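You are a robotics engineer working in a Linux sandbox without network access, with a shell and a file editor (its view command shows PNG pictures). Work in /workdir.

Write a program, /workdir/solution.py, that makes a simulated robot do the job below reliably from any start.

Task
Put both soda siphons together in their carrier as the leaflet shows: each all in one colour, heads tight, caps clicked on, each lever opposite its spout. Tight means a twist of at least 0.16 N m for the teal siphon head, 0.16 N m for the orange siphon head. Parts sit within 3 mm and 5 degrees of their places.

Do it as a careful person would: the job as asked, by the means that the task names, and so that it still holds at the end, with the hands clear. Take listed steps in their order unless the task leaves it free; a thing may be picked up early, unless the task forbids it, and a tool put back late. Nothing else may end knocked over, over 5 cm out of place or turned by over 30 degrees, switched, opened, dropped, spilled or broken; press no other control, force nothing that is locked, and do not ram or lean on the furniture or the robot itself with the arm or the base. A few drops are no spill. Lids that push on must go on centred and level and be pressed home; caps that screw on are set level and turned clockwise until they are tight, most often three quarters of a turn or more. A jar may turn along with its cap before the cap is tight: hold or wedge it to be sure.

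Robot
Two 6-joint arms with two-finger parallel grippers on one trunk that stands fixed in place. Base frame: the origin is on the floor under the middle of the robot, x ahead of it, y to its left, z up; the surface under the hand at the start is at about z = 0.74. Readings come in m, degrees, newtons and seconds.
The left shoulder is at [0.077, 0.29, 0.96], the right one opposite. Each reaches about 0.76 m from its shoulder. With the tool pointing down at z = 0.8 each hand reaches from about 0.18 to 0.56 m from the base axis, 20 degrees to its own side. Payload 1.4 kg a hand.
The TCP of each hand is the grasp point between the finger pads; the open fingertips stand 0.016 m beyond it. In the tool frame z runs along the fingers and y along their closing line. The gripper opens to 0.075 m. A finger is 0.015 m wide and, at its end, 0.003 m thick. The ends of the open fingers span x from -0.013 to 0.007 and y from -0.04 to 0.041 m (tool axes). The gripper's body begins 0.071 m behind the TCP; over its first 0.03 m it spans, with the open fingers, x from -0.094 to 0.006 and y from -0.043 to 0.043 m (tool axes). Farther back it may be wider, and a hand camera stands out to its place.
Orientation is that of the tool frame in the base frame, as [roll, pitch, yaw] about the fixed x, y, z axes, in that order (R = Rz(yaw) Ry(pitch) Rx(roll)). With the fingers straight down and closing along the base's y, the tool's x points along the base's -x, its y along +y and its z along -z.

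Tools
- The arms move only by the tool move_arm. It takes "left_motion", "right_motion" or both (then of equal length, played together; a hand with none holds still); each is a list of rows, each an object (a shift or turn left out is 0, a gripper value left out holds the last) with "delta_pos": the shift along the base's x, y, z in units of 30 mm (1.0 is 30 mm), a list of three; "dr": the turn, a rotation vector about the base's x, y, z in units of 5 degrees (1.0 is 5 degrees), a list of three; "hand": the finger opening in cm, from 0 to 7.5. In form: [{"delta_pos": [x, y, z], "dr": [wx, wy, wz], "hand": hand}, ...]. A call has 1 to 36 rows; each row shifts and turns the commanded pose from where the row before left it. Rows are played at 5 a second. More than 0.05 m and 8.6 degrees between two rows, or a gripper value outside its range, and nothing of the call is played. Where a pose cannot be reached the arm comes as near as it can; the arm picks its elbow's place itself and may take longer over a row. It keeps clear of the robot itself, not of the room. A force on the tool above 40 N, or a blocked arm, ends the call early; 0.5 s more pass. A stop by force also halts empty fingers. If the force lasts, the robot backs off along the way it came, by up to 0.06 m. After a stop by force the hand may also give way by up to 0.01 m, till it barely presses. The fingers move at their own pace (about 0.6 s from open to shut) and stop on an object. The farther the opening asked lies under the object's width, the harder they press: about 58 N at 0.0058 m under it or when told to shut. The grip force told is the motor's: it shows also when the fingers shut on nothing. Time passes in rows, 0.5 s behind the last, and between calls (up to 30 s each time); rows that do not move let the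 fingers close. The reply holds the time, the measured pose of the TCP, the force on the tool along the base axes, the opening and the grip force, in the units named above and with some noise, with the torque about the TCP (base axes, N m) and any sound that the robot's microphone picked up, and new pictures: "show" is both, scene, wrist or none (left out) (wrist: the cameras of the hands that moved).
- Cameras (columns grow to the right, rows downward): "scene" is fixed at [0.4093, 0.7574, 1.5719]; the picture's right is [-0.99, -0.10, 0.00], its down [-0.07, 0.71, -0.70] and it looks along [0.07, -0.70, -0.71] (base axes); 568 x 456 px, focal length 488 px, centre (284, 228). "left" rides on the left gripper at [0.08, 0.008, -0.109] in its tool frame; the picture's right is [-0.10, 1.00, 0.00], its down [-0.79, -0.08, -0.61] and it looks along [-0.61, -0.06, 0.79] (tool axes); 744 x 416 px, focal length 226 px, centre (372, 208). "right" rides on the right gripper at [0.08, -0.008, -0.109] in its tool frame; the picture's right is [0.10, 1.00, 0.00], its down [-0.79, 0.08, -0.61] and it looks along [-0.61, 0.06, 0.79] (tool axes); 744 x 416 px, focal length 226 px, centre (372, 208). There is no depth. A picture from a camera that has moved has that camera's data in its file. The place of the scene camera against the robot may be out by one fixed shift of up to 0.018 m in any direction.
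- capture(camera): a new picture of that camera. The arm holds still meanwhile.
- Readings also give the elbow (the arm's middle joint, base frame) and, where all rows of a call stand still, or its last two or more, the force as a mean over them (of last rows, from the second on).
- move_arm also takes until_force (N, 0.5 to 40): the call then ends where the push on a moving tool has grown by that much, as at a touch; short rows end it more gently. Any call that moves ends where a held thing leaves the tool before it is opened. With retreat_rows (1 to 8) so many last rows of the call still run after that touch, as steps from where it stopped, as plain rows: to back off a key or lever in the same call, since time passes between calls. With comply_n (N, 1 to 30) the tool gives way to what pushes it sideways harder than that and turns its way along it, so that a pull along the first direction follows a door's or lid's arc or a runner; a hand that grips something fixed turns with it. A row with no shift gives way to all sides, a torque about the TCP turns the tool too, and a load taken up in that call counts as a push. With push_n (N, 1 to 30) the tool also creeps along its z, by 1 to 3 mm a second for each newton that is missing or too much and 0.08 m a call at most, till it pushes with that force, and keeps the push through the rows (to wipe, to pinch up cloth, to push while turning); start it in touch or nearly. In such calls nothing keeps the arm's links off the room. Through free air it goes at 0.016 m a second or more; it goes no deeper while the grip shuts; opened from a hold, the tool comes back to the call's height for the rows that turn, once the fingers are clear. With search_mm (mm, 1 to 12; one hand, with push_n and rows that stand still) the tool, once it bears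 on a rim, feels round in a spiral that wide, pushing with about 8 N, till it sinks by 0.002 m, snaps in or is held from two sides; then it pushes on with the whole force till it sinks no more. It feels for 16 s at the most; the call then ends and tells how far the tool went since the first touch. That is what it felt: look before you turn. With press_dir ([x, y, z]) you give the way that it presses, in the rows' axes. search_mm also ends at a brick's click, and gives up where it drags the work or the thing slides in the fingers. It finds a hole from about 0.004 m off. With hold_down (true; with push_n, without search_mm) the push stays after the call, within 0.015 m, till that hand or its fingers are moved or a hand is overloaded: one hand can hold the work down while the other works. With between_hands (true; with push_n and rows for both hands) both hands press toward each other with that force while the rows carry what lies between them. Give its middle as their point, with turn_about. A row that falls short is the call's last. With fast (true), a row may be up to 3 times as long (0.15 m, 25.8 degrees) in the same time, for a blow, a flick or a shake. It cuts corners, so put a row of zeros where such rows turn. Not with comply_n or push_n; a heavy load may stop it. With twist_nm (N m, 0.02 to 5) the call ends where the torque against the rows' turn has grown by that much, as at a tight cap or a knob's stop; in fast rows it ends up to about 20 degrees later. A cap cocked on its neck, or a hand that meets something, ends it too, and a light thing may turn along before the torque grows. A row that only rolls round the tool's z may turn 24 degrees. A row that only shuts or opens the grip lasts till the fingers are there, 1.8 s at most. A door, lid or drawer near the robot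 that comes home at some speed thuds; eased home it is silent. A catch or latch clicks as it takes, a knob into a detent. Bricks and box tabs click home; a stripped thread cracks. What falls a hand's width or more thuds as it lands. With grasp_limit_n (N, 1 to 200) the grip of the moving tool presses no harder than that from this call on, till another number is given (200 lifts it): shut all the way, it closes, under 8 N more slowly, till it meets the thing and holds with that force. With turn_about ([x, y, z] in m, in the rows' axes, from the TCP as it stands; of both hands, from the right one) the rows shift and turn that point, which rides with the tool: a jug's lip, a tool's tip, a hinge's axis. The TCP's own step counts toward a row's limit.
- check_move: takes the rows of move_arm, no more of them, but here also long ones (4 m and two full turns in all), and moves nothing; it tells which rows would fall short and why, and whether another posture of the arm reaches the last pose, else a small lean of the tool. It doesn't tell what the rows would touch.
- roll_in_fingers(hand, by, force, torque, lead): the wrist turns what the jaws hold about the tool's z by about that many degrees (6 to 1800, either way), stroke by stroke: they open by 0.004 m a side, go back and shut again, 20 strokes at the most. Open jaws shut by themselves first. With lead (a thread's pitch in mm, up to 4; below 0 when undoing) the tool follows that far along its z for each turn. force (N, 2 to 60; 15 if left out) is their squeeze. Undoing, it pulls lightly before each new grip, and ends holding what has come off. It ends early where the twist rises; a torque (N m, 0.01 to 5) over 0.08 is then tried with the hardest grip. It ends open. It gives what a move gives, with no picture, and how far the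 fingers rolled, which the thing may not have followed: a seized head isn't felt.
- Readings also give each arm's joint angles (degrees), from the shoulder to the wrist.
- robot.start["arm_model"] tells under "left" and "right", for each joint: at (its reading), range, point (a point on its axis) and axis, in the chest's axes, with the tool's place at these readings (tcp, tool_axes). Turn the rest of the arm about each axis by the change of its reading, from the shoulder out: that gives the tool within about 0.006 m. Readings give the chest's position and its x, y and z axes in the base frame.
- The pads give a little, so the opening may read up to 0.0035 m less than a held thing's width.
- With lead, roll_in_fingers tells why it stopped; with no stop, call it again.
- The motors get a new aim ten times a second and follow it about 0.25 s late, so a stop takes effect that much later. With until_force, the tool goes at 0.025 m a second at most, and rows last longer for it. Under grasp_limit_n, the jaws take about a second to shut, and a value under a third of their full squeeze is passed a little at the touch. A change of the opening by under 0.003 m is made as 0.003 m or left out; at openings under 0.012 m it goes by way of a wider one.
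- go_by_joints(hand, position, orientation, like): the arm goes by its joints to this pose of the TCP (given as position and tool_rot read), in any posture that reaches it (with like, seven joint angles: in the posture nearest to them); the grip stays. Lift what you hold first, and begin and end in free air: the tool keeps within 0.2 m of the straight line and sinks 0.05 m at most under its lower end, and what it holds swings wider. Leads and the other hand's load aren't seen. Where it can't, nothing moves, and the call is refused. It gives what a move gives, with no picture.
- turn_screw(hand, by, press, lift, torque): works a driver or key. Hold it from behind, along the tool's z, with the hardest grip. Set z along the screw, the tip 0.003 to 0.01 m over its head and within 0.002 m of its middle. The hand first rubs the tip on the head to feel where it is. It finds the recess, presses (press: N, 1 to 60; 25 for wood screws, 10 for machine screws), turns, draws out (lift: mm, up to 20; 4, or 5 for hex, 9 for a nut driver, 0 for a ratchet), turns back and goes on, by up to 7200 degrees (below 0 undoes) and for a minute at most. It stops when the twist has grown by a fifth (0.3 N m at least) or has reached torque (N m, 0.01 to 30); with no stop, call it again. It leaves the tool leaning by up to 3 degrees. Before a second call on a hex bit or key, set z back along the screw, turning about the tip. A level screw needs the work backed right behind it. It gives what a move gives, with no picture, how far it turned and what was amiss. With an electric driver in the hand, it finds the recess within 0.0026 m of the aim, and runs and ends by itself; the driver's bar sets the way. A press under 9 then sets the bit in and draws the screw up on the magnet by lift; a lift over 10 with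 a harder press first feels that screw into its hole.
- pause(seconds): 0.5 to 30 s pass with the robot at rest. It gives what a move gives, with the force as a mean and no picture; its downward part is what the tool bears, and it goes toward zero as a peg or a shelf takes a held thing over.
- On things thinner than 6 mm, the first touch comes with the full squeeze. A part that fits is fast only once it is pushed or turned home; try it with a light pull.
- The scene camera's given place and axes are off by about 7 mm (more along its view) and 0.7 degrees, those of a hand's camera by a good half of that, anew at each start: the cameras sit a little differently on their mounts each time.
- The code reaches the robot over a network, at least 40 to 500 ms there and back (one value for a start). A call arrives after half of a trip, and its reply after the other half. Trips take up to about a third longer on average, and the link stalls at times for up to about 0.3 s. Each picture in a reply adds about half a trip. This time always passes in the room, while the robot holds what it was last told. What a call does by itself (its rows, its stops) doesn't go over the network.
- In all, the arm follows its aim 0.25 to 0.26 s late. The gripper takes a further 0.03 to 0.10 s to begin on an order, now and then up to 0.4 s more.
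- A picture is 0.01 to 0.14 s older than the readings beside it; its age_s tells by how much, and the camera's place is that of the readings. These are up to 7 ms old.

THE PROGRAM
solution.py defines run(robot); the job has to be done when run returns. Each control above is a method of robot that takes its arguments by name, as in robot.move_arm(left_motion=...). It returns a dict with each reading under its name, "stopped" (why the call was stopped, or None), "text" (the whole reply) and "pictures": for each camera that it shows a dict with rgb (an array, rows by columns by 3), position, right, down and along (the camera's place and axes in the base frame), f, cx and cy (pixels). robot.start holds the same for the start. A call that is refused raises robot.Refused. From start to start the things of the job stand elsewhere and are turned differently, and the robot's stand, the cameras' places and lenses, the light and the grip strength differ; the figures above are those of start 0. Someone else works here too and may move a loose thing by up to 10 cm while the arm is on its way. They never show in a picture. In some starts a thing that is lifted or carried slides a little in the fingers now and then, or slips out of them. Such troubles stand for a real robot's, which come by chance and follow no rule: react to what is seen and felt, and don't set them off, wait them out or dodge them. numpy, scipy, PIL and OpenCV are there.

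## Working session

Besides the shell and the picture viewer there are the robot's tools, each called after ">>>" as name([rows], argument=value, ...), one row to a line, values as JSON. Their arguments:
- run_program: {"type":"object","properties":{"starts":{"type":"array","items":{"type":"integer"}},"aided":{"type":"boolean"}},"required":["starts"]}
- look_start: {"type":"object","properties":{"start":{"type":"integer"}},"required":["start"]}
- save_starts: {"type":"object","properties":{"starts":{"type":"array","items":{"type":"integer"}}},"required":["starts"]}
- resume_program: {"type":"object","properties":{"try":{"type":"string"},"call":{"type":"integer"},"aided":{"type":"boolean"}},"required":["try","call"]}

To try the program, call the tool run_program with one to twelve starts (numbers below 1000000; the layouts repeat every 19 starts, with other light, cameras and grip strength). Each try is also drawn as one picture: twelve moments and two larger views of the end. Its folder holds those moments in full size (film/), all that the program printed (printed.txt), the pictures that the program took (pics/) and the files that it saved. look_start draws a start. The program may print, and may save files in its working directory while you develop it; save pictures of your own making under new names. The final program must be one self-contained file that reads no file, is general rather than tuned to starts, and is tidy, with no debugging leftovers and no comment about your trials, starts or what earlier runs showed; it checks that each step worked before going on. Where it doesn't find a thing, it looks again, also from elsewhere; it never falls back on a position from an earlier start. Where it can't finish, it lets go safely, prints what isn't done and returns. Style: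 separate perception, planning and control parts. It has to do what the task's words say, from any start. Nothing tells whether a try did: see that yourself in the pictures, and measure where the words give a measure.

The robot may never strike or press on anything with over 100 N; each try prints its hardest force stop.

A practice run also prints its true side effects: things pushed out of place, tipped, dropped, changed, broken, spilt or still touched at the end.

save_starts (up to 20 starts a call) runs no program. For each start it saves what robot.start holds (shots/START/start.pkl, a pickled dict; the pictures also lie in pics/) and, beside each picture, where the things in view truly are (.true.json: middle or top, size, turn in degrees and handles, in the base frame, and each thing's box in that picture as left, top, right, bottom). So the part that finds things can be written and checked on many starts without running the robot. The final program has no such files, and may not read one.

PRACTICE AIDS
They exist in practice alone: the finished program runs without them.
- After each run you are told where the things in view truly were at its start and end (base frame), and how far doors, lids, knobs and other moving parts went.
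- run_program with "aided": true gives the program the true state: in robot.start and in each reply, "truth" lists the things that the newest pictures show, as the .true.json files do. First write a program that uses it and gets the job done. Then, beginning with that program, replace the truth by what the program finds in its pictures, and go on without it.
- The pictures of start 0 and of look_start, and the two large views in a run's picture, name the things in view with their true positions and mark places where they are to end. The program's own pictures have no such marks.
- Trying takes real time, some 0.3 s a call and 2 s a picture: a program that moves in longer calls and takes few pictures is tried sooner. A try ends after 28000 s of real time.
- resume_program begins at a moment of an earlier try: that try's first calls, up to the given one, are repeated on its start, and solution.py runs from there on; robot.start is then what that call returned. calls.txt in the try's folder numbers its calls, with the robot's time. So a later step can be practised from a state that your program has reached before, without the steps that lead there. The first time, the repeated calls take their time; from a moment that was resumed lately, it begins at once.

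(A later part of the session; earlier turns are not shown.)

```bash
cd /workdir && cat src/find.py src/control.py
```

```text
# ======================================================================================
# Perception: finding things
# ======================================================================================

TABLE_X, TABLE_WIDTH = (0.17, 0.95), 1.33
HIGHLIGHT = cv2.getStructuringElement(cv2.MORPH_ELLIPSE, (27, 27))  # gaps in a glossy thing's colour, at the scale of matching


class Finder:
    """Looks for things on the table in some views, wherever nothing else is known to be."""
    CLEAR_SPIN, NUDGES = 15, np.arange(-3.75, 4, 0.5) * DEG

    def __init__(self, world, views):
        self.world, self.views = world, views
        for view in views:
            view.T = view.camera.T

    def uncovered(self, view, thing):
        """255 where the picture shows neither the robot nor another known thing."""
        cover = view.robot_cover.copy()
        for other in self.world.things:
            if other.rides_on(thing) and other.colour not in GREYS:
                cover[view.masks[other.colour] > 127] = 255
            elif other in self.world.known() and other not in (thing, self.world.leaflet):
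                view.paint(cover, other.shape.solids, other.T)
        return 255 - cv2.dilate(cover, np.ones((3, 3), np.uint8))

    @staticmethod
    def match(view, free, thing, T, slack):
        """Slides the silhouette up to `slack` pixels over its colour: the best score, the share in view, the slide."""
        pixels, depths = view.project(carry(T, thing.shape.skin[::7]))
        if not view.shows(pixels, depths).any() or depths.min() < 0.03:
            return 0.0, 0.0, np.zeros(2)
        extent = np.ptp(pixels, axis=0)
        scale = min(3.0, 44 / extent.max())
        corner, size = pixels.min(0) - 6 / scale, (extent * scale).astype(int) + 13
        inside = np.zeros(size[::-1], np.uint8)
        view.paint(inside, [s for s in thing.shape.solids if s.colour == thing.colour], T, corner, scale, 1)
        ring = cv2.dilate(inside, np.ones((7, 7), np.uint8)) - inside
        pad = int(slack * scale) + 1
        warp = np.column_stack([np.eye(2) * scale, (0.5 - corner) * scale - 0.5 + pad])
        mask, free = (cv2.warpAffine(image, warp, tuple(size + 2 * pad)) / np.float32(255) for image in (view.masks[thing.colour], free))
        mask = (mask + cv2.morphologyEx(mask, cv2.MORPH_CLOSE, HIGHLIGHT) * 3) / 4
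        seen = cv2.matchTemplate(free, inside.astype(np.float32), cv2.TM_CCORR)
        scores = cv2.matchTemplate(mask * free, (2.0 * inside - 0.8 * ring).astype(np.float32), cv2.TM_CCORR) - seen
        best, area = np.unravel_index(scores.argmax(), scores.shape), max(1, inside.sum())
        weight = min(1.0, math.sqrt(area) / scale / 20)
        return weight * scores[best] / area, weight * seen[best] / area, (np.array(best[::-1]) - pad) / scale

    def possible(self, view, point):
        leaflet = self.world.leaflet
        back = inverse(leaflet.T)
        return (TABLE_X[0] < point[0] < TABLE_X[1] and -0.06 < point[1] - self.world.table_edge < TABLE_WIDTH
                and not (leaflet.found and leaflet.shape.hides(carry(back, [point]), carry(back, view.T[:3, 3]))[0]))

    def guesses(self, view, free, thing, near):
        """For each patch of the thing's colour and each way to rest, the poses that fit the patch best."""
        patches = cv2.morphologyEx((view.masks[thing.colour] & free > 127).astype(np.uint8), cv2.MORPH_CLOSE, np.ones((3, 3), np.uint8))
        _, _, stats, middles = cv2.connectedComponentsWithStats(patches)
        for (_, _, width, height, area), pixel in zip(stats[1:], middles[1:]):
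            for lean, spins in RESTS[thing.kind][:None if thing.upset else 1]:
                rest = resting(thing.shape, lean, spins[0] if spins else 0)
                spot = view.at_height(pixel, carry(rest, thing.shape.middle)[2])
                span = np.ptp(thing.shape.solids[0].skin, axis=0).mean() * view.f / view.project(spot)[1]
                if area < max(8, 0.1 * span ** 2) or not self.possible(view, spot) or near and norm(spot[:2] - near[0][:2]) > near[1]:
                    continue
                trials = []
                for yaw in range(0, 360, 15) if spins else range(0, 180, 6) if thing.kind in ('carrier', 'stand') else [0]:
                    T = shift(*spot[:2]) @ turn('z', yaw * DEG) @ rest
                    score, _, slide = self.match(view, free, thing, T, max(width, height, span) / 2)
                    trials.append((score, pose(view.at_height(pixel + slide, spot[2]) - spot) @ T))
                trials.sort(key=lambda trial: -trial[0])
                yield from (T for score, T in trials[:4] if score > 0.03)

    def agreement(self, frees, thing, T):
        """How well all the views bear out a pose, from -1 to 1."""
        results = [self.match(view, free, thing, T, 1.5 + 2 * MM * view.f / norm(T[:3, 3] - view.T[:3, 3]))
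                   for view, free in zip(self.views, frees)]
        return sum(result[0] for result in results) / (0.3 + sum(result[1] for result in results))

    def candidates(self, thing, near):
        """Poses on the table that differ in place or in how the axis points, the best supported first: each with its agreement and its view."""
        frees = [self.uncovered(view, thing) for view in self.views]
        guesses = [(T, self.agreement(frees, thing, T), view) for view, free in zip(self.views, frees) for T in self.guesses(view, free, thing, near)]
        chosen = []
        for guess in sorted(guesses, key=lambda guess: -guess[1]):
            if all(angle_between(guess[0][:3, 2], T[:3, 2]) > 12 * DEG or norm((guess[0] - T)[:2, 3]) > 0.015 for T, _, _ in chosen):
                chosen.append(guess)
        return [guess for guess in chosen[:16] if guess[1] > 0.6 * chosen[0][1]]

    def streaks(self, tube, near):
        """The same for a lying tube. It has the table's colour, but shows as a light streak where the views are laid flat on the table."""
        cell, leaflet, total, weights = 2 * MM, self.world.leaflet, 0, 1
        grid = np.stack(np.broadcast_arrays(np.arange(*TABLE_X, cell)[:, None], self.world.table_edge + np.arange(0, TABLE_WIDTH, cell),
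                                            TABLE + 6 * MM), -1)
        for view in self.views:
            free, (pixels, depths) = self.uncovered(view, tube), view.project(grid)
            view.paint(free, leaflet.shape.solids, about(leaflet.middle, np.diag([1.15, 1.15, 1.15, 1])) @ leaflet.T, value=0)
            seen = view.shows(pixels, depths) * (sample(free, pixels) > 127) * np.minimum(cell * view.f / np.maximum(depths, 0.02), 1)
            lighter = cv2.morphologyEx(sample(view.light, pixels), cv2.MORPH_TOPHAT, cv2.getStructuringElement(cv2.MORPH_ELLIPSE, (11, 11)))
            total, weights = total + seen * np.minimum(lighter / 20, 1), weights + seen
        behind, aside, _ = np.moveaxis(carry(inverse(leaflet.T), grid), -1, 0)
        allowed = (grid[..., 0] > TABLE_X[0] + 0.05) & ((behind < -0.02) | (abs(aside) > LEAFLET[1] * MM))
        if near:
            allowed &= norm((grid - near[0])[..., :2], axis=2) < near[1] + tube.shape.radius
        offsets, best = (np.indices((75, 75)) - 37) * cell, []
        for yaw in np.arange(0, 180, 3) * DEG:
            lengthwise, across = abs(np.tensordot(turn('z', -yaw)[:2, :2], offsets, 1))
            core, flanks = ((lengthwise < tube.shape.middle[2]) & (abs(across - middle) < 3 * MM) for middle in (0, 13 * MM))
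            scores = cv2.filter2D(total / weights, -1, core / core.sum() - flanks / flanks.sum()) * allowed
            best.append((scores.max(), yaw, *grid.reshape(-1, 3)[scores.argmax(), :2]))
        score, yaw, x, y = max(best)
        rest = resting(tube.shape, RESTS['tube'][0][0])
        return [(shift(x, y) @ turn('z', yaw + flip) @ rest, score - 0.12, self.views[-1]) for flip in (0, math.pi)]

    def place(self, thing, T, view):
        turns = (0.2 if thing.kind == 'tube' else 1) * np.array([2 * DEG, 8 * DEG])
        spread = six((6 * MM, 6 * MM, 0), (0, 0, turns[1])) + (abs(T[2, 2]) < 0.5) * six(0.2 * MM, turns[0])
        thing.reset(T, spread, Thing.SLIDES, camera=view.camera)

    def trial(self, thing, T, view):
        """The share of the thing's edges that the views show once it is fitted from this pose."""
        belief, edges = self.world.belief, np.array([0.0, 10.0])
        x, P = belief.x.copy(), belief.P.copy()
        self.place(thing, T, view)
        views = sorted(self.views, key=lambda other: norm(T[:3, 3] - other.T[:3, 3]) / other.f)[:4]
        for other in views:
            self.world.fit(other, [thing])
        for other in views:
            for sighting in self.world.fit(other, [thing]).values():
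                edges += sighting.outline.spacing * np.array([np.sum(sighting.clear / (1 + (sighting.misses / 0.7) ** 2)), len(sighting.outline)])
        belief.x, belief.P, thing.found = x, P, False
        for other in views:
            other.T = other.camera.T
        return edges[0] / edges[1]

    def find(self, thing, near=None):
        """Puts a thing where the views show it. If they only hint at a place, that is returned; `near` is a point and a radius."""
        thing.found = False
        candidates = (self.streaks if thing.kind == 'tube' else self.candidates)(thing, near)
        good = [(self.with_spin(thing, T), view) for T, agreement, view in candidates if agreement > (0.15 if thing.kind == 'pin' else 0.25)]
        if good:
            small = thing.upset or thing.shape.radius < 0.06
            self.place(thing, *(max(good, key=lambda guess: self.trial(thing, *guess)) if small and len(good) > 1 else good[0]))
        return [carry(T, thing.shape.middle) for T, agreement, _ in candidates[:not good] if agreement > 0.05]

    def spin_scores(self, thing, T, spins):
        """How well the spout or lever lies on edges in the pictures at each of these turns about the axis, and at nudges from it."""
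        metal, body = Shape(thing.shape.solids[1:]), Shape(thing.shape.solids[:1])
        others = [(other.shape, other.T, 0) for other in self.world.known() if other is not thing]
        scores, offsets, poses = np.zeros((len(spins), len(self.NUDGES))), np.arange(-7, 7.1, 0.5), T @ turn('z', spins)
        for view in self.views:
            outlines = [Outline(view, metal, spun, 50) for spun in poses]
            drop_hidden(view, outlines, [(body, T, 0), *others, *view.robot_bodies])
            for row, outline, spun in zip(scores, outlines, poses):
                outline.keep(outline.rim | (thing.kind == 'cap'))
                if len(outline):
                    moves = np.outer(outline.slopes(view, spun)[1] @ adjoint(T)[:, 5], self.NUDGES).clip(-5, 5)
                    places = np.stack(np.broadcast_arrays(2 * (moves - offsets[0]), np.arange(len(outline))[:, None]), -1)
                    row += outline.spacing * (sample(outline.ridges(view, offsets), places) - 0.2).sum(0)
        return scores

    def spin_error(self, thing):
        """By how much a head or cap is turned about its own axis from where it is believed to be, and whether that shows clearly."""
        spins = np.arange(-176, 180, 8) * DEG
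        scores, errors = self.spin_scores(thing, thing.T, spins).ravel(), np.add.outer(spins, self.NUDGES).ravel()
        merits = scores - np.minimum((errors / (2 * DEG)) ** 2, self.CLEAR_SPIN) - abs(errors)
        weights = np.exp((merits - merits.max()) / 3) * (abs(errors - errors[merits.argmax()]) < 10 * DEG)
        error = np.average(errors, weights=weights)
        return error, scores[merits.argmax()] > self.CLEAR_SPIN and np.average((errors - error) ** 2, weights=weights) < (0.7 * DEG) ** 2

    def with_spin(self, thing, T):
        """Completes a pose that was found by colour alone; of two ways round, a fixture keeps the nearer."""
        if thing.kind in ('carrier', 'stand'):
            return T @ turn('z', math.pi * (T[:3, 0] @ thing.T[:3, 0] < 0))
        if thing.kind in ROUND:
            return T
        spins = np.arange(0, 360, 8) * DEG
        if abs(T[2, 2]) < 0.5:
            lean = angle_between(T[:3, 2], UP) / DEG
            spins = np.array(min(RESTS[thing.kind], key=lambda rest: abs(rest[0] - lean))[1]) * DEG
            T = T @ turn('z', math.pi - heading(T[2, :2] * [1, -1]))
        return T @ turn('z', spins[self.spin_scores(thing, T, spins).max(1).argmax()])

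    def leaflet_pose(self):
        """The pose at which the leaflet's rim has light paper inside and something darker outside."""
        width, height, lean = LEAFLET
        t = np.linspace(0.03, 0.97, 10)[:, None]
        corners = np.array([(0, -width / 2, 0), (0, -width / 2, height), (0, width / 2, height), (0, width / 2, 0)]) * MM
        sides = list(zip(corners, np.roll(corners, -1, 0)))
        rim = np.vstack([a + t * (b - a) for a, b in sides])
        outward = np.repeat([unit(np.cross(b - a, (-1, 0, 0))) for a, b in sides], len(t), 0)
        best, spans = np.array([0.75, 0, 0]), np.array([0.2, 0.5, 40 * DEG])
        for step in (0.02, 0.008, 0.003):
            trials = best + np.array(list(itertools.product(*(np.arange(-s, s + 1e-6, d) for s, d in zip(spans, np.array([1, 1, 4]) * step)))))
            poses = shift(trials[:, 0], trials[:, 1], TABLE) @ turn('z', trials[:, 2]) @ turn('y', lean * DEG)
            scores = np.zeros(len(trials))
            for view in self.views:
                light = cv2.GaussianBlur(view.light, (0, 0), 1.5)
                (inner, depths), (outer, _) = (view.project(carry(poses, rim + sign * step * outward)) for sign in (-0.7, 0.7))
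                clear = view.shows(inner, depths) & view.shows(outer, depths) & (sample(view.robot_cover, outer) == 0)
                inner, outer = sample(light, inner), sample(light, outer)
                scores += (clear * (inner > 110) * (np.clip((inner - outer) / 35, -1, 1) - 0.3)).sum(1) - 0.3 * (clear * (inner <= 110)).sum(1)
            best, spans = trials[scores.argmax()], np.array([2, 2, 8]) * step
        return shift(best[0], best[1], TABLE) @ turn('z', best[2])

    def table_edge(self):
        """The y at which the light table gives way to the dark wall, or None if that isn't in view."""
        ys, xs = np.arange(-0.95, -0.4, 0.004), np.arange(0.26, 0.85, 0.02)
        scores = np.zeros(len(ys))
        for view in self.views:
            strips = np.stack(np.broadcast_arrays(xs, np.append(ys + 0.015, ys - 0.015)[:, None], TABLE), -1)
            pixels, depths = view.project(strips)
            clear = np.logical_and(*np.split(view.shows(pixels, depths) & (sample(view.robot_cover, pixels) == 0), 2))
            inner, outer = np.split(sample(view.rgb, pixels).mean(-1), 2)
            scores += (clear * np.clip((inner - outer) / (inner + 1), -0.4, 0.4)).sum(1) / (0.2 + abs(view.T[1, 3] + 0.6))
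        return ys[scores.argmax()] if scores.max() > 3 else None
# ======================================================================================
# Control: one arm
# ======================================================================================

class Setback(Exception):
    """Something didn't go as planned; the step may be tried anew."""


def eased(rows):
    """Fractions of a way, row by row: speeding up over three rows, and slowing down over the last three."""
    middles = np.arange(rows) + 0.5
    speeds = np.minimum(np.minimum(middles, rows - middles), 3)
    return np.cumsum(speeds) / speeds.sum()


def row_lengths(postures):
    """How many rows of the longest kind each step between these postures would fill."""
    tools = forward(np.array(postures))
    steps = mismatch(tools[:-1], tools[1:])
    return np.maximum(norm(steps[:, :3], axis=1) / 0.046, norm(steps[:, 3:], axis=1) / (8 * DEG))


class Arm:
    """Drives an arm joint by joint. Each joint is a spring with dry friction, so its command has to lead it."""
    STIFFNESS = np.array([80, 80, 80, 10, 10, 10.0])
    FRICTION = np.array([[0.45, 0.47, 0.2, 0.58, 0.64, 0.68], [0, 0.11, 0.14, 0.41, 0.65, 0]]) * DEG  # unloaded, and for each N m
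    BREAKAWAY, KICK_GAIN = np.array([1.1, 1.1, 0.85, 0.75, 0.75, 0.7]), np.array([2.4, 1.8, 2.4, 2.4, 2.4, 2.4])
    SCATTER = np.array([0.05, 0.07, 0.17, 0.09, 0.05, 0.05]) * DEG  # of the smallest turns
    STRETCHED = 55 * DEG  # with its elbow straighter than this, the arm is hard to steer
    WAYS, SUBSETS = np.array([[1], [-1]]), np.array(list(itertools.product((0, 1), repeat=6)))[1:]

    def __init__(self, robot, world, hand):
        self.robot, self.world, self.hand = robot, world, hand
        self.leads, self.kicks = self.WAYS * np.ones(6), self.WAYS * self.BREAKAWAY  # for both ways, in units of the friction
        self.command, self.heard, self.shut, self.opening = hand.reading.copy(), '', False, hand.gap
        self.grip_gap = 0.0  # the fingers' gap when they were last shut
        self.clear_height = 0.0  # straight below this, the hand is down among things

    def friction(self, reading):
        return self.FRICTION[0] + self.FRICTION[1] * abs(weight_torques(reading))

    def yielding(self, force, reading=None):
        """How far the joints' commands must lie off for the tool to exert a force."""
        frames = self.hand.frames(self.hand.reading if reading is None else reading)
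        return joint_twists(frames, frames[6, :3, 3])[:3].T @ force / self.STIFFNESS

    @property
    def burden(self):
        load = self.world.load_of(self.hand)
        return UP * (0 if load is None else WEIGHTS[load.kind])

    @property
    def slack(self):
        """The commands' offset at which no joint creeps."""
        return self.leads.mean(0) * self.friction(self.hand.reading) + self.yielding(self.burden)

    def call(self, method, path=None, **arguments):
        try:
            reply = method(**arguments)
        except self.robot.Refused as refusal:
            raise Setback(f'a move of the {self.hand.name} was refused: {refusal}') from refusal
        self.world.clock = reply['clock']
        self.hand.follow(reply, path)
        self.world.other(self.hand).follow(reply)
        self.heard += ''.join(line for line in reply['text'].split('\n') if line.startswith('heard'))
        return reply

    def wait(self, seconds):
        return self.call(self.robot.pause, seconds=seconds)

    def reset_command(self):
        """Makes the robot's own command the pose at which the hand is; it drifts over many calls, and after a stop it isn't known."""
        reply, side = self.wait(0.5), self.hand.side
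        self.command, self.leads = self.hand.joints_in(reply), self.leads - self.leads.mean(0)
        self.call(self.robot.go_by_joints, hand=side, position=reply[f'{side}_position'], orientation=reply[f'{side}_tool_rot'],
                  like=reply[f'{side}_joint angles'])

    def play(self, rows, path=None, **options):
        reply = self.call(self.robot.move_arm, path, **{f'{self.hand.side}_motion': rows}, **options)
        if reply['stopped'] or 'out of reach' in reply['text']:
            for load in self.world.loads() if 'left the tool' in (reply['stopped'] or '') else ():
                load.lose()
            self.reset_command()
            raise Setback(reply['stopped'] or f"the {self.hand.name} can't reach there")
        return reply

    def send(self, commands, path, gap=None):
        """Plays joint commands as rows, split up where a row would be too long."""
        stations = [self.command]
        for command, length in zip(commands, row_lengths([self.command, *commands])):
            stations += list(np.linspace(stations[-1], command, 2 + int(length))[1:])
        for first in range(0, len(stations) - 1, 36):
            own = np.array(stations[first:first + 37])
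            steps = mismatch(forward(own[:-1]), forward(own[1:])) / six(0.03, 5 * DEG)
            rows = [{'delta_pos': step[:3].tolist(), 'dr': step[3:].tolist()} for step in steps]
            if gap is not None:
                rows[0]['hand'], self.shut, self.opening = float(np.clip(100 * gap, 0, 7.5)), False, gap
            reply = self.play(rows, path)
            self.command = own[-1]
        return reply

    def leading(self, path):
        """The commands that draw the joints along a path, the way each one turns at last, and how far."""
        if not np.isfinite(path).all():
            raise Setback(f"the {self.hand.name} can't reach there")
        start, burden = self.hand.reading, self.burden
        moving = np.ptp(np.vstack([start, path]), axis=0) > 0.3 * DEG
        commands, way, turned_at = [], np.zeros(6), start
        for k, q in enumerate(path):
            ahead = path[min(k + 2, len(path) - 1)] - (path[k - 1] if k else start)
            new_way = np.where(moving & (abs(ahead) > 0.1 * DEG), np.sign(ahead), way)
            kick, turned_at = 1 + 0.3 * (new_way != way), np.where(new_way != way, q, turned_at)
            way = new_way
            lead = self.leads.mean(0) + way * kick * (self.leads[0] - self.leads[1]) / 2
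            commands.append(np.where(moving, q, start) + lead * self.friction(q) + self.yielding(burden, q))
        return np.array(commands), way, abs(path[-1] - turned_at)

    def run(self, path, gap=None, free=True):
        """Follows joint readings row by row. In free air, what is left of the way corrects the leads."""
        commands, way, last_stretch = self.leading(path)
        self.send([*commands, commands[-1], commands[-1], np.where(way != 0, path[-1], self.hand.reading) + self.slack], path, gap)
        miss = path[-1] - self.hand.reading
        if free and abs(miss).max() > 4 * DEG:
            self.reset_command()
            raise Setback(f"the {self.hand.name} didn't get there")
        if free:
            self.leads += 0.25 * (miss / self.friction(path[-1])).clip(-0.6, 0.6) * (last_stretch > 2 * DEG) * (way == self.WAYS)

    def bear_down(self, path, pushes):
        """Follows joint readings while pushing down by so much in each row. Returns the torque about z at their end.

        The robot stops an arm that lags too far behind its command, sooner in a call's last row.
        """
        gives = np.array([self.yielding(-UP, q) for q in path])
        lags = np.array([row_lengths([q, q + give])[0] for q, give in zip(path, gives)])
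        pushes = np.minimum(pushes, np.append(np.full(len(path) - 1, 4.3), 2.0) / lags)
        reply = self.send(self.leading(path)[0] + gives * pushes[:, None], path)
        self.send([self.hand.reading + self.slack], [self.hand.reading])
        return reply[f'{self.hand.side}_wrist_torque'][2]

    def press(self, force):
        """Pushes down with about that force for a moment."""
        pushes = force * np.array([0.3, 0.6, 0.85, 1, 1, 1, 0.6, 0.25])
        self.bear_down(np.tile(self.hand.reading, (len(pushes), 1)), pushes)

    def follow_route(self, route, gap=None):
        path, self.clear_height = [self.hand.reading], 0.0
        for q in route:
            rows = 3 + int(max(10 * row_lengths(np.linspace(path[-1], q, 9)).max(), span(path[-1], q) / 0.04))
            path += list(path[-1] + np.outer(eased(rows), q - path[-1]))
        self.run(np.array(path[1:]), gap)

    def glide(self, tool, step=0.012, **options):
        """Moves the tool along a straight line, by about `step` in each row."""
        way = mismatch(self.hand.T, tool)
        rows = 2 + int(max(norm(way[:3]), 0.15 * norm(way[3:])) / step)
        self.run(self.hand.readings_for(between(self.hand.T, tool, eased(rows))), **options)

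    def pulse(self, turns):
        """Turns joints by about so much with one short kick, and learns how hard they need to be kicked."""
        start, ways, friction = self.hand.reading, np.sign(turns) == self.WAYS, self.friction(self.hand.reading)

        def strength(turned):
            return np.sign(turns) * self.KICK_GAIN * np.sqrt(np.maximum(turned * np.sign(turns), 0) / friction)

        for turns in np.outer(0.7 ** np.arange(8), turns):  # a kick that took two rows would carry much too far
            kicked = start + self.slack + friction * ((self.kicks * ways).sum(0) + strength(turns))
            if row_lengths([self.command, kicked])[0] < 1:
                break
        self.send([kicked, start + self.slack + turns], [start + turns])
        self.kicks = self.kicks + ways * np.clip(0.4 * (strength(turns) - strength(self.hand.reading - start)), -0.15, 0.15)
        self.kicks = self.WAYS * np.clip(self.WAYS * self.kicks, self.BREAKAWAY - 0.5, self.BREAKAWAY + 0.8)

    def error(self, tool, point, tolerance, axes=np.eye(3)):
        """What is left of the way to `tool` at a point that rides with it, and the joints' effects, in tolerances."""
        T = self.hand.T
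        weights = block_diag(axes.T, axes.T) / tolerance[:, None]
        miss = mismatch(pose(point), tool @ inverse(T) @ pose(point))
        return weights @ miss, weights @ joint_twists(self.hand.frames(self.hand.reading), point)

    def trim(self, tool, tolerance, point=None, axes=np.eye(3), pulses=12):
        """Nudges the tool to within a tolerance of a pose, each time with those joints that promise most."""
        held = np.zeros(3) if point is None else carry(inverse(self.hand.T), point)
        for _ in range(pulses):
            miss, J = self.error(tool, carry(self.hand.T, held), tolerance, axes)
            if abs(miss).max() < 1:
                return True
            effects, used = (J * J).sum(0), J.T * self.SUBSETS[..., None]
            options = np.linalg.solve(used @ used.transpose(0, 2, 1) + np.diag(0.1 * effects), used @ miss[:, None])[..., 0]
            left = norm(miss - options @ J.T, axis=1) ** 2 + (0.1 * options ** 2 + self.SUBSETS * self.SCATTER ** 2) @ effects
            turns = options[left.argmin()]
            if span(turns, 0) > 0.014:
                self.glide(tool)
            else:
                self.pulse(turns)
        return abs(self.error(tool, carry(self.hand.T, held), tolerance, axes)[0]).max() < 1

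    def fingers(self, gap, force=None):
        """Opens the fingers to a gap, or shuts them with a force."""
        self.shut, self.opening = force is not None, gap or self.opening
        self.play([{'hand': float(np.clip(100 * gap, 0, 7.5))}], **({'grasp_limit_n': force} if self.shut else {}))
        self.grip_gap = self.hand.gap

    def check_grip(self):
        load = self.world.load_of(self.hand)
        if load is not None and self.hand.gap < 0.4 * self.grip_gap:
            load.lose()
            raise Setback(f'the {load.name} has slipped out of the fingers')
```

```bash
cd /workdir && cat src/plan.py
```

```text
# ======================================================================================
# Planning: free space
# ======================================================================================

PARKED = np.array([0, -20, 105, 55, 0, 0]) * DEG


def balls(points, radius):
    return np.column_stack([points, np.full(len(points), radius)])


# The arm as balls (middle, radius); parts far from the fingertips are given some room to spare.
LINK_BALLS = [(joint, balls(np.linspace(a, b, 2 + int(norm(np.subtract(b, a)) / 35)) * MM, (radius + 8) * MM))
              for joint, a, b, radius in RODS]
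BODY_BALLS = np.vstack([balls(thin_out(np.minimum(PALM.skin, (9, 9, -0.071)), 0.018), 9 * MM), balls(thin_out(CAMERA_BODY.skin, 0.009), 3 * MM)])
FINGER_SKIN = FINGERS[1].skin
FINGER_BALLS = np.vstack([balls(thin_out(FINGER_SKIN[FINGER_SKIN[:, 2] > -0.015], 0.004), 0),
                          balls(thin_out(FINGER_SKIN[FINGER_SKIN[:, 2] <= -0.015], 0.012), 3 * MM)])


def hand_balls(gap):
    """The hand's balls at one gap of its fingers, or at each of many."""
    finger = FINGER_BALLS + np.multiply.outer(gap, [(0, 0.5, 0, 0)])
    return np.concatenate([np.broadcast_to(BODY_BALLS, np.shape(gap) + BODY_BALLS.shape), finger, finger * (1, -1, 1, 1)], -2)


def room_distance(points):
    """The distance to the table and the robot's own stand."""
    x, y, z = np.moveaxis(points, -1, 0)
    stand = np.max([x - 0.17, abs(y) - 0.45, z - 0.885], 0)
    return np.min([z - TABLE, stand, np.hypot(x + 0.07, y) - 0.06], 0)


def obstacles_for(world, hand, but=()):
    """The wall and the things that a hand doesn't carry, as (shape, pose, margin)."""
    return [(WALL, shift(y=world.table_edge), 0)] + [(thing.shape, thing.T, 0.01 if thing is world.leaflet else 0)
                                                     for thing in world.known() if thing not in but and not thing.rides_on(hand)]


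def clearance(hand, readings, gap, obstacles, load=None):
    """How far the arm and its load keep from everything at each of these readings, up to 4 cm."""
    frames, groups = hand.frames(readings), [*LINK_BALLS, (6, hand_balls(gap))]
    if load is not None:
        groups.append((6, balls(carry(inverse(hand.T) @ load.T, thin_out(load.shape.skin, 0.008)), 0)))
    points = np.hstack([carry(frames[:, joint], own[..., :3]) for joint, own in groups])
    radii = np.hstack([own[..., 3] + np.zeros((len(frames), 1)) for _, own in groups])
    gaps = np.minimum(room_distance(points) - radii, 0.04)
    for shape, T, margin in obstacles:
        offsets = points - carry(T, shape.middle)
        near = np.einsum('...i,...i', offsets, offsets) < (shape.radius + margin + radii + gaps) ** 2
        if near.any():
            gaps[near] = np.minimum(gaps[near], shape.distance(carry(inverse(T), points[near])) - radii[near] - margin)
    return gaps.min(1)


def ramp(room, ample):
    """A cost that is 0 where there is ample room, and 1 where there is none."""
    return np.maximum(1 - room / ample, 0) ** 2


def strain(readings, margin=3 * DEG):
    """How awkward postures are; infinite out of reach."""
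    room = np.nan_to_num(np.minimum(readings - JOINT_LOW, JOINT_HIGH - readings), nan=0.0)
    cost = (2 * ramp(room, 25 * DEG) + 8 * ramp(room, 9 * DEG)).sum(-1) + (readings[..., 4] / (80 * DEG)) ** 2 + 9 * ramp(room[..., 4], 33 * DEG)
    return np.where(room.min(-1) > margin, cost, np.inf)


def span(a, b):
    """About how far the hand travels between two postures."""
    return norm((b - a) * (0.55, 0.55, 0.45, 0.27, 0.22, 0.12), axis=-1)


def find_route(world, hand, goal, gap):
    """Postures that lead from the present one to the goal by free straight lines, or None."""
    obstacles, load = obstacles_for(world, hand) + world.other(hand).bodies(), world.load_of(hand)
    ends = np.array([hand.reading, goal])
    at_ends = clearance(hand, ends, gap, obstacles, load)
    if clearance(hand, ends[1:], gap, world.other(hand).bodies())[0] < 0:
        return None

    def free(a, b, ample):
        path = np.linspace(a, b, 2 + int(span(a, b) / 0.012))
        need = np.minimum((at_ends[:, None] - 2 * MM + 8 * ample * span(ends[:, None], path)).min(0), ample)
        return (clearance(hand, path, gap, obstacles, load) >= need).all()

    tools = hand.frames(ends)[:, 6]
    inward = unit((hand.foot.T[:3, 3] - tools[:, :3, 3]) * (1, 1, 0))
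    nodes = np.vstack([ends, *(hand.readings_for(pose(back * inward + up * UP) @ tools)
                               for up in (0.04, 0.1, 0.18) for back in (0, 0.08, 0.18)),
                       *(ends - (0, lift * DEG, 0, 0, 0, 0) for lift in (12, 30))])
    centres = np.vstack([ends, (ends.mean(0) + PARKED) / 2])
    for extra, ample in ((0, 0.025), (25, 0.025), (10, 0.012)):
        nodes = np.vstack([nodes, world.chance.normal(np.repeat(centres, extra, 0), 18 * DEG)])
        nodes = np.vstack([ends, nodes[2:][np.isfinite(strain(nodes[2:]))]])
        lengths, checked = span(nodes[:, None], nodes) + 0.05, set()
        while True:
            distances, before = dijkstra(lengths, indices=1, return_predecessors=True)
            if np.isinf(distances[0]):
                break
            chain = [0]
            while chain[-1] != 1:
                chain.append(before[chain[-1]])
            blocked = next((pair for pair in zip(chain, chain[1:])
                            if pair not in checked and (checked.add(pair) or not free(*nodes[list(pair)], ample))), None)
            if blocked is None:
                return nodes[chain[1:]]
            lengths[blocked] = lengths[blocked[::-1]] = np.inf
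    return None


def parking_posture(world, hand):
    """A posture drawn back from the work, and turned outward as far as the wall leaves room."""
    postures = PARKED + np.outer(np.arange(30, -6, -5) * DEG * np.sign(FEET[hand.side][1]), np.eye(6)[0])
    return postures[np.argmax(np.minimum(clearance(hand, postures, 0.075, obstacles_for(world, hand)), 0.022))]


def find_viewpoint(world, hand, points, across=None, also_clear=(), nearest=0.19, least_drop=0.0, varied=False):
    """A posture from which the hand's camera has the points in plain sight, best square to the direction `across`.

    If `varied`, it isn't always the same one.
    """
    target, mount = points.mean(0), inverse(hand.T) @ hand.camera.T
    bearing, drop, distance, aside = np.array(list(itertools.product(
        np.arange(-120, 121, 12) * DEG, np.array([15, 27, 40, 55, 70]) * DEG, nearest * np.array([1, 1.25, 1.6, 2.1]),
        np.array([-30, 0, 30]) * DEG))).T
    sights = np.column_stack([np.cos(bearing) * np.cos(drop), np.sin(bearing) * np.cos(drop), -np.sin(drop)])
    tools = tool_pose(target - distance[:, None] * sights, bearing + aside, 75 * DEG - drop) @ pose(-mount[:3, 3])
    readings = hand.readings_for(tools)
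    costs = strain(readings) / 2 + 2 * distance / nearest + span(hand.reading, readings) + abs(aside) / 2 + drop
    costs += 12 * np.maximum(least_drop - drop, 0) + varied * world.chance.normal(0, 0.7, len(costs))
    if across is not None:
        costs += 6 * (sights @ across) ** 2
    bodies = obstacles_for(world, hand) + world.other(hand).bodies()
    opaque = [(shape, T, margin) for shape, T, margin in bodies if shape.distance(carry(inverse(T), points)).min() > 3 * MM]
    for k in np.argsort(costs)[:min(300, np.isfinite(costs).sum())]:
        eye = (tools[k] @ mount)[:3, 3]
        hidden = np.any([shape.hides(carry(inverse(T), points), carry(inverse(T), eye), margin) for shape, T, margin in opaque], 0)
        if hidden.mean() < 0.3 and clearance(hand, readings[[k]], hand.gap, bodies + list(also_clear))[0] > 0.02:
            return readings[k]
    return None


# ======================================================================================
# Planning: grasps, and places to take hold anew
# ======================================================================================

# Bands to grip, the better one first: the heights that the fingers keep between, the width, and
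# the z on the pads at which the part's axis passes (all in mm).
BANDS = {'bottle': [(118, 137, 31.6, 3)], 'seal': [(7.5, 15, 27, 10)], 'tube': [(131, 142, 18, 9), (95, 126, 8, 12)],
         'head': [(38, 47, 33.2, 9), (6, 29, 41.4, 6), (49, 55.5, 25.2, 10)], 'pin': [(21, 32, 15.6, 10), (3, 19, 11.6, 10)],
         'cap': [(4, 22, 33, 6), (2, 15, 33, 10)]}
SPINS, LEANS = np.arange(0, 360, 15) * DEG, np.arange(-180, 180, 7.5) * DEG
FLATS = SPINS[1::2]  # a cap has twelve flats; held by its corners, it may roll between the fingers
OPENING, PINCH_OPENING, PINCH_RISE = 0.016, 0.011, 0.04


@functools.cache
def grasps_of(kind):
    """The ways to hold a kind of part: the tool's poses in the part's frame, the widths, the costs, and which are firm."""
    shape, grasps = part_shape(kind, ''), []
    spins = SPINS[:1 if kind in ROUND else None]
    firm = np.isin(spins, FLATS) | (kind != 'cap')
    tip = np.array([(FINGER_NEAR, 0, 16), (-4.4, 0, 16), (-9.7, 0, 12), (-16, 0, 3)]) * MM
    for (rank, band), lean in itertools.product(enumerate(BANDS[kind]), LEANS):
        low, high, width, depth = np.multiply(band, MM)
        G = tool_pose((0, 0, 0), 0, lean) @ shift(MM, 0, -depth)
        heights = carry(G, tip)[:, 2]
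        G = shift(z=low - heights.min() if abs(lean) < 91 * DEG else high - heights.max()) @ G
        axis = np.outer(np.arange(low, high, MM / 2), UP)
        touch = (FINGERS[1].distance(carry(inverse(G), axis) + (0, MM, 0)) < 0).sum() * MM / 2
        spun = turn('z', spins) @ G
        hand = np.vstack([hand_balls(width + 0.004), hand_balls(width + OPENING)[len(BODY_BALLS):]])
        gaps = (shape.distance(carry(spun, hand[:, :3])) - hand[:, 3]).min(1)
        metal = np.min([solid.distance(carry(spun, hand[:, :3])).min(1) for solid in shape.solids[1:]] + [np.ones(len(spun))], 0)
        if touch > 3.5 * MM:
            costs = 0.5 * rank + 3 * MM / touch + ramp(metal, 0.008) + ~firm
            grasps += itertools.compress(zip(spun, itertools.repeat(width), costs, firm), gaps > 1.2 * MM)
    return [np.array(column) for column in zip(*grasps)]


@functools.cache
def surface_of(kind):
    """Spots that lie close together all over a kind of part, and the normals there."""
    shape = part_shape(kind, '')
    cell = min(shape.radius / 15, 2.5 * MM)
    grid = np.stack(np.meshgrid(*map(np.arange, shape.skin.min(0) - cell, shape.skin.max(0) + cell, [cell] * 3)), -1).reshape(-1, 3)
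    spots = grid[abs(shape.distance(grid) - cell / 2) < cell / 2]
    normals = unit(np.column_stack([shape.distance(spots + step) - shape.distance(spots - step) for step in np.eye(3) * MM]))
    return spots - normals * shape.distance(spots)[:, None], normals


def pinches(part, tools):
    """Where fingers meet a part if they shut from these poses: both spots, and how far from square the forces are there.

    Each is given for fingers that are a little bigger and smaller than they are believed to be, first for those as they are.
    """
    spots, normals = surface_of(part.kind)
    x, y, z = np.moveaxis(carry(inverse(tools) @ part.T, spots), -1, 0) / MM
    off_pad = np.max([x - FINGER_NEAR, np.interp(z, *np.array(FINGER)[::-1, :2].T) - x, z - FINGER[0][0]], 0)
    reaches = np.where(off_pad < np.reshape([0, 2, 1, -1.5, -3], (-1, 1, 1, 1)), [y, -y], -99).astype(np.float32)
    weights = np.exp(np.maximum(reaches - reaches.max(3, keepdims=True), -9) / 0.3)
    ends, outward = weights @ spots / weights.sum(3, keepdims=True), unit(weights @ normals)
    lines, closing = unit(ends - ends[:, ::-1]), tools[:, :3, 1] @ part.T[:3, :3]
    squares = np.minimum((lines * outward).sum(3).min(1), (lines[:, 0] * closing).sum(2))
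    return carry(part.T, ends[0, 0]), carry(part.T, ends[0, 1]), np.arccos(squares.clip(-1, 1))


def free_spots(world, part):
    """Places on the table, within easy reach, with room for a part and a hand around it."""
    spots = np.array(list(itertools.product(np.arange(0.3, 0.53, 0.025), np.arange(max(-0.5, world.table_edge + 0.12), 0.45, 0.025),
                                             [TABLE + 0.01])))
    room = np.min([thing.shape.distance(carry(inverse(thing.T), spots)) for thing in world.known() if thing is not part], 0)
    chosen = []
    for k in np.argsort(-np.minimum(room, 0.12) + 0.01 * abs(spots[:, 1])):
        if room[k] > part.shape.radius / 2 + 0.035 and all(norm(spots[k] - other) > 0.07 for other in chosen):
            chosen.append(spots[k])
    return chosen[:12]


def table_poses(world, part):
    """For each free spot and way to rest there, the poses of the part that look alike."""
    rests = []
    for lean, spins in RESTS[part.kind]:
        if lean == 0 or part.kind in ('head', 'tube') or part.upset and part.T[2, 2] < math.cos(lean * DEG) + 0.5:
            yaws = SPINS[:1] if lean == 0 and part.kind in ROUND else SPINS[::2]
            rests += [turn('z', yaw) @ resting(part.shape, lean, spin) for spin in spins or [0] for yaw in yaws]
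    return [shift(*spot[:2]) @ rest @ alike(part) for spot in free_spots(world, part) for rest in rests]


def alike(part):
    return turn('z', SPINS[:None if part.kind in ROUND else 1])


def in_the_way(world, hand, part):
    """What a hand has to keep clear of when it takes a part or puts it down, with the other arm drawn back."""
    other = world.other(hand)
    return obstacles_for(world, hand, [part]) + [(shape, T, margin + 0.02) for shape, T, margin in other.bodies(parking_posture(world, other))]


class Leg:
    """One hand at one place of a part: the part's pose, the tool's pose on it, and the width there."""

    def __init__(self, hand, place, grasp, width, rise, at_goal=False, firm=False, makeshift=False):
        self.hand, self.place, self.grasp, self.width, self.rise = hand, place, grasp, width, rise
        self.at_goal, self.firm, self.makeshift = at_goal, firm, makeshift
        self.gap = width + (PINCH_OPENING if makeshift else OPENING)

    @property
    def tool(self):
        return self.place @ self.grasp

    def crowding(self, part, obstacles, least=2 * MM):
        """A cost for how near the hand comes to things on its way down and up, and its fingers to spouts and levers."""
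        readings = self.hand.readings_for(shift(z=np.linspace(0.004, self.rise, 5)) @ self.tool)
        obstacles = [*obstacles, (part.shape, self.place, -MM if self.makeshift else -3 * MM)]
        room = min(clearance(self.hand, readings, self.gap, obstacles))
        metal = [carry(T, solid.skin) for shape, T, _ in obstacles for solid in shape.solids
                 if solid.colour == 'steel' and norm(T[:3, 3] - self.tool[:3, 3]) < 0.16]
        if metal and room > least:
            tools = shift(z=np.arange(0, self.rise, 3 * MM)) @ self.tool
            room = min(room, *(finger.distance(carry(inverse(tools @ shift(y=sign * self.gap / 2)), np.vstack(metal))).min() - MM
                               for sign, finger in FINGERS.items()))
        return 3 * ramp(room, 0.008) if room > least else math.inf


def awkwardness(hand, tools, rises, margin=3 * DEG):
    """The mean strain at tool poses and so high above them."""
    costs = strain(hand.readings_for(tools), margin)
    near = np.isfinite(costs)
    costs[near] += strain(hand.readings_for(shift(z=np.broadcast_to(rises, len(tools))[near]) @ tools[near]), margin)
    return costs / 2


def rate_pinches(hand, part, tools, obstacles):
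    """Centres makeshift grasps on the part; gives them with their widths and costs. Those that won't do cost much, so they can be bettered."""
    a, b, skews = pinches(part, tools)
    middles, closing = (a + b) / 2, tools[:, :3, 1]
    tools = tools @ shift(y=((middles - tools[:, :3, 3]) * closing).sum(1))
    widths = ((a - b) * closing).sum(1)
    gaps = widths + PINCH_OPENING
    costs = ((skews / (20 * DEG)) ** 3).mean(0) * 2 + (norm(middles - part.middle, axis=1) + widths) / part.shape.radius
    rooms = [clearance(hand, np.nan_to_num(hand.readings_for(shift(z=2 * MM) @ tools)), gaps, obstacles)]
    for height in (0.003, 0.01, 0.02):
        fingers = carry(inverse(part.T) @ shift(z=height) @ tools, hand_balls(gaps)[:, len(BODY_BALLS):, :3])
        rooms.append(part.shape.distance(fingers).min(1) + 2 * MM)
    costs += sum(3 * ramp(room, 0.008) + 2 * np.maximum(0.004 - room, 0) / MM for room in rooms) + 4 * (gaps / 0.07) ** 6
    return tools, widths, costs + 2 * closing[:, 2] ** 2 + awkwardness(hand, tools, PINCH_RISE)


def makeshift_leg(world, part, also_clear=()):
    """A way to pinch a part that lies too awkwardly for a proper grasp, or None. The best of many chance tries are varied in rounds."""
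    chance, options, pad = world.chance, [], shift(MM, 0, -0.011)
    spots = carry(part.T, surface_of(part.kind)[0])
    for hand in world.hands.values():
        obstacles = [*in_the_way(world, hand, part), *also_clear]
        bearings, tilts, rolls = chance.uniform((-70, 0, -120), (70, 90, 120), (40000, 3)).T * DEG
        tools = tool_pose(chance.choice(spots, len(tilts)), heading(part.middle - hand.foot.T[:3, 3]) + bearings, tilts, rolls) @ pad
        for kept in (80, 50, 40, 30, 20, 10, 10, 10):
            above = carry(tools, BODY_BALLS[::4, :3])[..., 2].min(1) > TABLE
            tools = tools[above & np.isfinite(awkwardness(hand, tools, PINCH_RISE))][:2400]
            if not len(tools):
                break
            rated = (rate_pinches(hand, part, own, obstacles) for own in np.array_split(tools, 1 + len(tools) // 100))
            tools, widths, costs = map(np.concatenate, zip(*rated))
            best = np.argsort(costs)[:kept]
            legs = [Leg(hand, part.T, inverse(part.T) @ tools[k], widths[k], PINCH_RISE, makeshift=True) for k in best[:3]]
            options += [(cost + leg.crowding(part, obstacles), leg) for cost, leg in zip(costs[best], legs)]
            changes = chance.normal(0, six(1.5 * MM, 3 * DEG), (15, len(best), 6)) * np.linspace(0, 1.5, 15)[:, None, None]
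            tools = np.tile(tools[best], (15, 1, 1)) @ inverse(pad) @ displacement(changes.reshape(-1, 6)) @ pad
    cost, leg = min(options, key=lambda option: option[0], default=(math.inf, None))
    return leg if cost < 40 else None


class Transfer:
    """The ways to bring a part from where it is (station 0) to its goal (station 1), perhaps by stations on the table.

    For `fitting`, the goal must be reached with a firm hold.
    """
    REGRASP = 4.0

    def __init__(self, world, part, goals, rises, tables=(), also_clear=(), fitting=False):
        self.part, self.hands = part, list(world.hands.values())
        self.obstacles = {hand: [*in_the_way(world, hand, part), *also_clear] for hand in self.hands}
        self.grasps, self.widths, grasp_costs, self.firm = grasps_of(part.kind)
        self.held, self.total = None, math.inf
        if part.parent in self.hands:
            self.grasps = np.concatenate([self.grasps, [inverse(part.T) @ part.parent.T]])
            self.widths, self.firm = np.append(self.widths, part.parent.gap), np.append(self.firm, part.firm)
            grasp_costs = np.append(grasp_costs, 0)
            self.held = 2 * (len(self.grasps) - 1) + self.hands.index(part.parent)
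        stations = [(part.T @ alike(part))[:None if self.held is None else 0], goals, *tables]
        self.places, self.stations = np.concatenate(stations), np.repeat(range(len(stations)), [len(own) for own in stations])
        self.rises = np.append(rises, np.full(len(tables), 0.045))[self.stations]

        ups = self.places[:, 2, :3]
        slant, pitch = ups @ self.grasps[:, :3, 1].T, ups @ self.grasps[:, :3, 2].T
        camera_low = self.places[:, 2, 3:] + ups @ carry(self.grasps, (0.09, 0, -0.102)).T
        likely = (abs(slant) < np.where(abs(ups[:, 2:]) < 0.5, 0.75, 0.2)) & (camera_low > TABLE + 0.005) & (self.lowest() > TABLE - 2 * MM)
        likely[:, -1] |= self.held is not None
        likely[self.stations == 1] &= self.firm | (not fitting)
        place, grasp = np.nonzero(likely & (pitch < 0.1))
        costs = grasp_costs[grasp] / 2 + 5 * slant[place, grasp] ** 2 + 0.4 * (1 + pitch[place, grasp])
        strains = np.vstack([np.column_stack([
            awkwardness(hand, self.places[p] @ self.grasps[g], self.rises[p], (4 if self.held is None else 2) * DEG) for hand in self.hands])
            for p, g in np.array_split(np.array([place, grasp]), 1 + len(place) // 20000, axis=1)])
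        costs = costs[:, None] + strains * np.where(self.stations[place, None] == 1, 1.3, 0.8)
        edge, side = np.nonzero(np.isfinite(costs))
        self.place, self.hold, self.cost = place[edge], 2 * grasp[edge] + side, costs[edge, side]
        self.station, self.checked = self.stations[self.place], np.zeros(len(edge), bool)

    def lowest(self):
        """How low the open hand comes at each place with each grasp."""
        levels, level = np.unique(self.places[:, 2].round(5), axis=0, return_inverse=True)
        own = hand_balls(self.widths + OPENING)
        points = carry(self.grasps, own[..., :3])
        return np.array([(points @ row[:3] - own[..., 3]).min(1) + row[3] for row in levels])[level.ravel()]

    def leg(self, edge):
        place, (grasp, side) = self.place[edge], divmod(self.hold[edge], 2)
        return Leg(self.hands[side], self.places[place], self.grasps[grasp], self.widths[grasp], self.rises[place],
                   at_goal=self.station[edge] == 1, firm=self.firm[grasp])

    def check(self, edge):
        leg = self.leg(edge)
        self.cost[edge] += leg.crowding(self.part, self.obstacles[leg.hand], 0 if self.hold[edge] == self.held else 2 * MM)
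        self.checked[edge] = True

    def easiest_take(self):
        """The easiest way to get hold of the part where it is, or None."""
        edges = np.nonzero(self.station == 0)[0]
        while np.isfinite(self.cost[edges]).any():
            edge = edges[self.cost[edges].argmin()]
            if self.checked[edge]:
                return self.leg(edge)
            self.check(edge)
        return None

    def best_leg(self):
        """What to do next on the cheapest way: where to take the part, or where to put it if it is held."""
        while True:
            left = np.full(self.stations.max() + 2, np.inf)
            left[1] = 0
            for _ in range(4):
                putting, onward = self.cost + left[self.station], np.full(2 * len(self.grasps), np.inf)
                np.minimum.at(onward, self.hold, putting)
                taking = np.where(self.hold == self.held, np.inf, self.cost + onward[self.hold] + self.REGRASP)
                np.minimum.at(left, self.station, taking)
            chain, options = [], np.nonzero(self.station == 0 if self.held is None else self.hold == self.held)[0]
            holding = self.held is not None
            while not (chain and self.station[chain[-1]] == 1):
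                totals = (self.cost + left[self.station] if holding else taking)[options]
                if not np.isfinite(totals).any() or len(chain) > 10:
                    return None
                chain.append(options[totals.argmin()])
                if not self.checked[chain[-1]]:
                    ranked = options[np.argsort(totals)[:np.isfinite(totals).sum()]]
                    for edge in ranked[~self.checked[ranked]][:6]:
                        self.check(edge)
                    break
                options = np.nonzero(self.station == self.station[chain[-1]] if holding else self.hold == self.hold[chain[-1]])[0]
                holding = not holding
            else:
                self.chain, self.total = chain, sum(self.cost[chain])
                return self.leg(chain[0])


def any_take(world, part, also_clear=()):
    """A way to get hold of a part on the table, a proper one if there is one; or None."""
    return (Transfer(world, part, part.T[None], (0.045, 0.045), also_clear=also_clear).easiest_take()
            or makeshift_leg(world, part, also_clear))


def next_leg(world, part, goals, rises):
    """The next leg of a part's way to be fitted; straight to the goal unless that is too awkward."""
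    direct = Transfer(world, part, goals, rises, fitting=True)
    if direct.held is None and direct.easiest_take() is None:
        return None
    leg = direct.best_leg()
    tables = table_poses(world, part) if direct.total > Transfer.REGRASP + 2 else []
    return Transfer(world, part, goals, rises, tables, fitting=True).best_leg() if tables else leg


# ======================================================================================
# Planning: turning a head on its bottle
# ======================================================================================

class Sweep:
    """A hand that grips a head from the side, just above its spout, and swings about its axis between two bearings."""
    LEAN, LOWEST, OPEN = 75 * DEG, 0.041, 0.047

    def __init__(self, head, hand, first=0.0, last=0.0):
        self.head, self.hand, self.first, self.last = head, hand, first, last

    def tool(self, bearing, lift=0.0):
        grasp = tool_pose((0, 0, 0), 0, self.LEAN) @ shift(MM, 0, -0.009)
        height = self.LOWEST + lift - carry(grasp, (FINGER_NEAR * MM, 0, 0.016))[2]
        return pose(self.head.T[:3, 3]) @ turn('z', bearing) @ shift(z=height) @ grasp

    def bearing(self):
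        return heading(self.hand.T[:2, 2])


def find_sweep(world, head):
    """The widest easy swing that either hand can make about a head, or None."""
    bearings, options = np.arange(110, -111, -5) * DEG, []
    for hand in world.hands.values():
        sweep = Sweep(head, hand)
        readings = hand.readings_for(sweep.tool(bearings, -0.004))
        costs = np.maximum(strain(readings), strain(hand.readings_for(sweep.tool(bearings, 0.035))))
        reached = np.isfinite(costs)
        if reached.any():
            room = clearance(hand, readings[reached], Sweep.OPEN, obstacles_for(world, hand, [head]))
            costs[reached] += np.where(room > 0.012, 0, np.inf)
        for first, steps in itertools.product(range(len(bearings)), range(6, 25)):
            if first + steps < len(bearings):
                worst = costs[first:first + steps + 1].max()
                options.append((steps / 24 - 0.2 * worst - 1.5 * max(worst - 0.8, 0), hand, bearings[first], bearings[first + steps]))
    worth, *sweep = max(options, key=lambda option: option[0])
    return Sweep(head, *sweep) if np.isfinite(worth) else None
```

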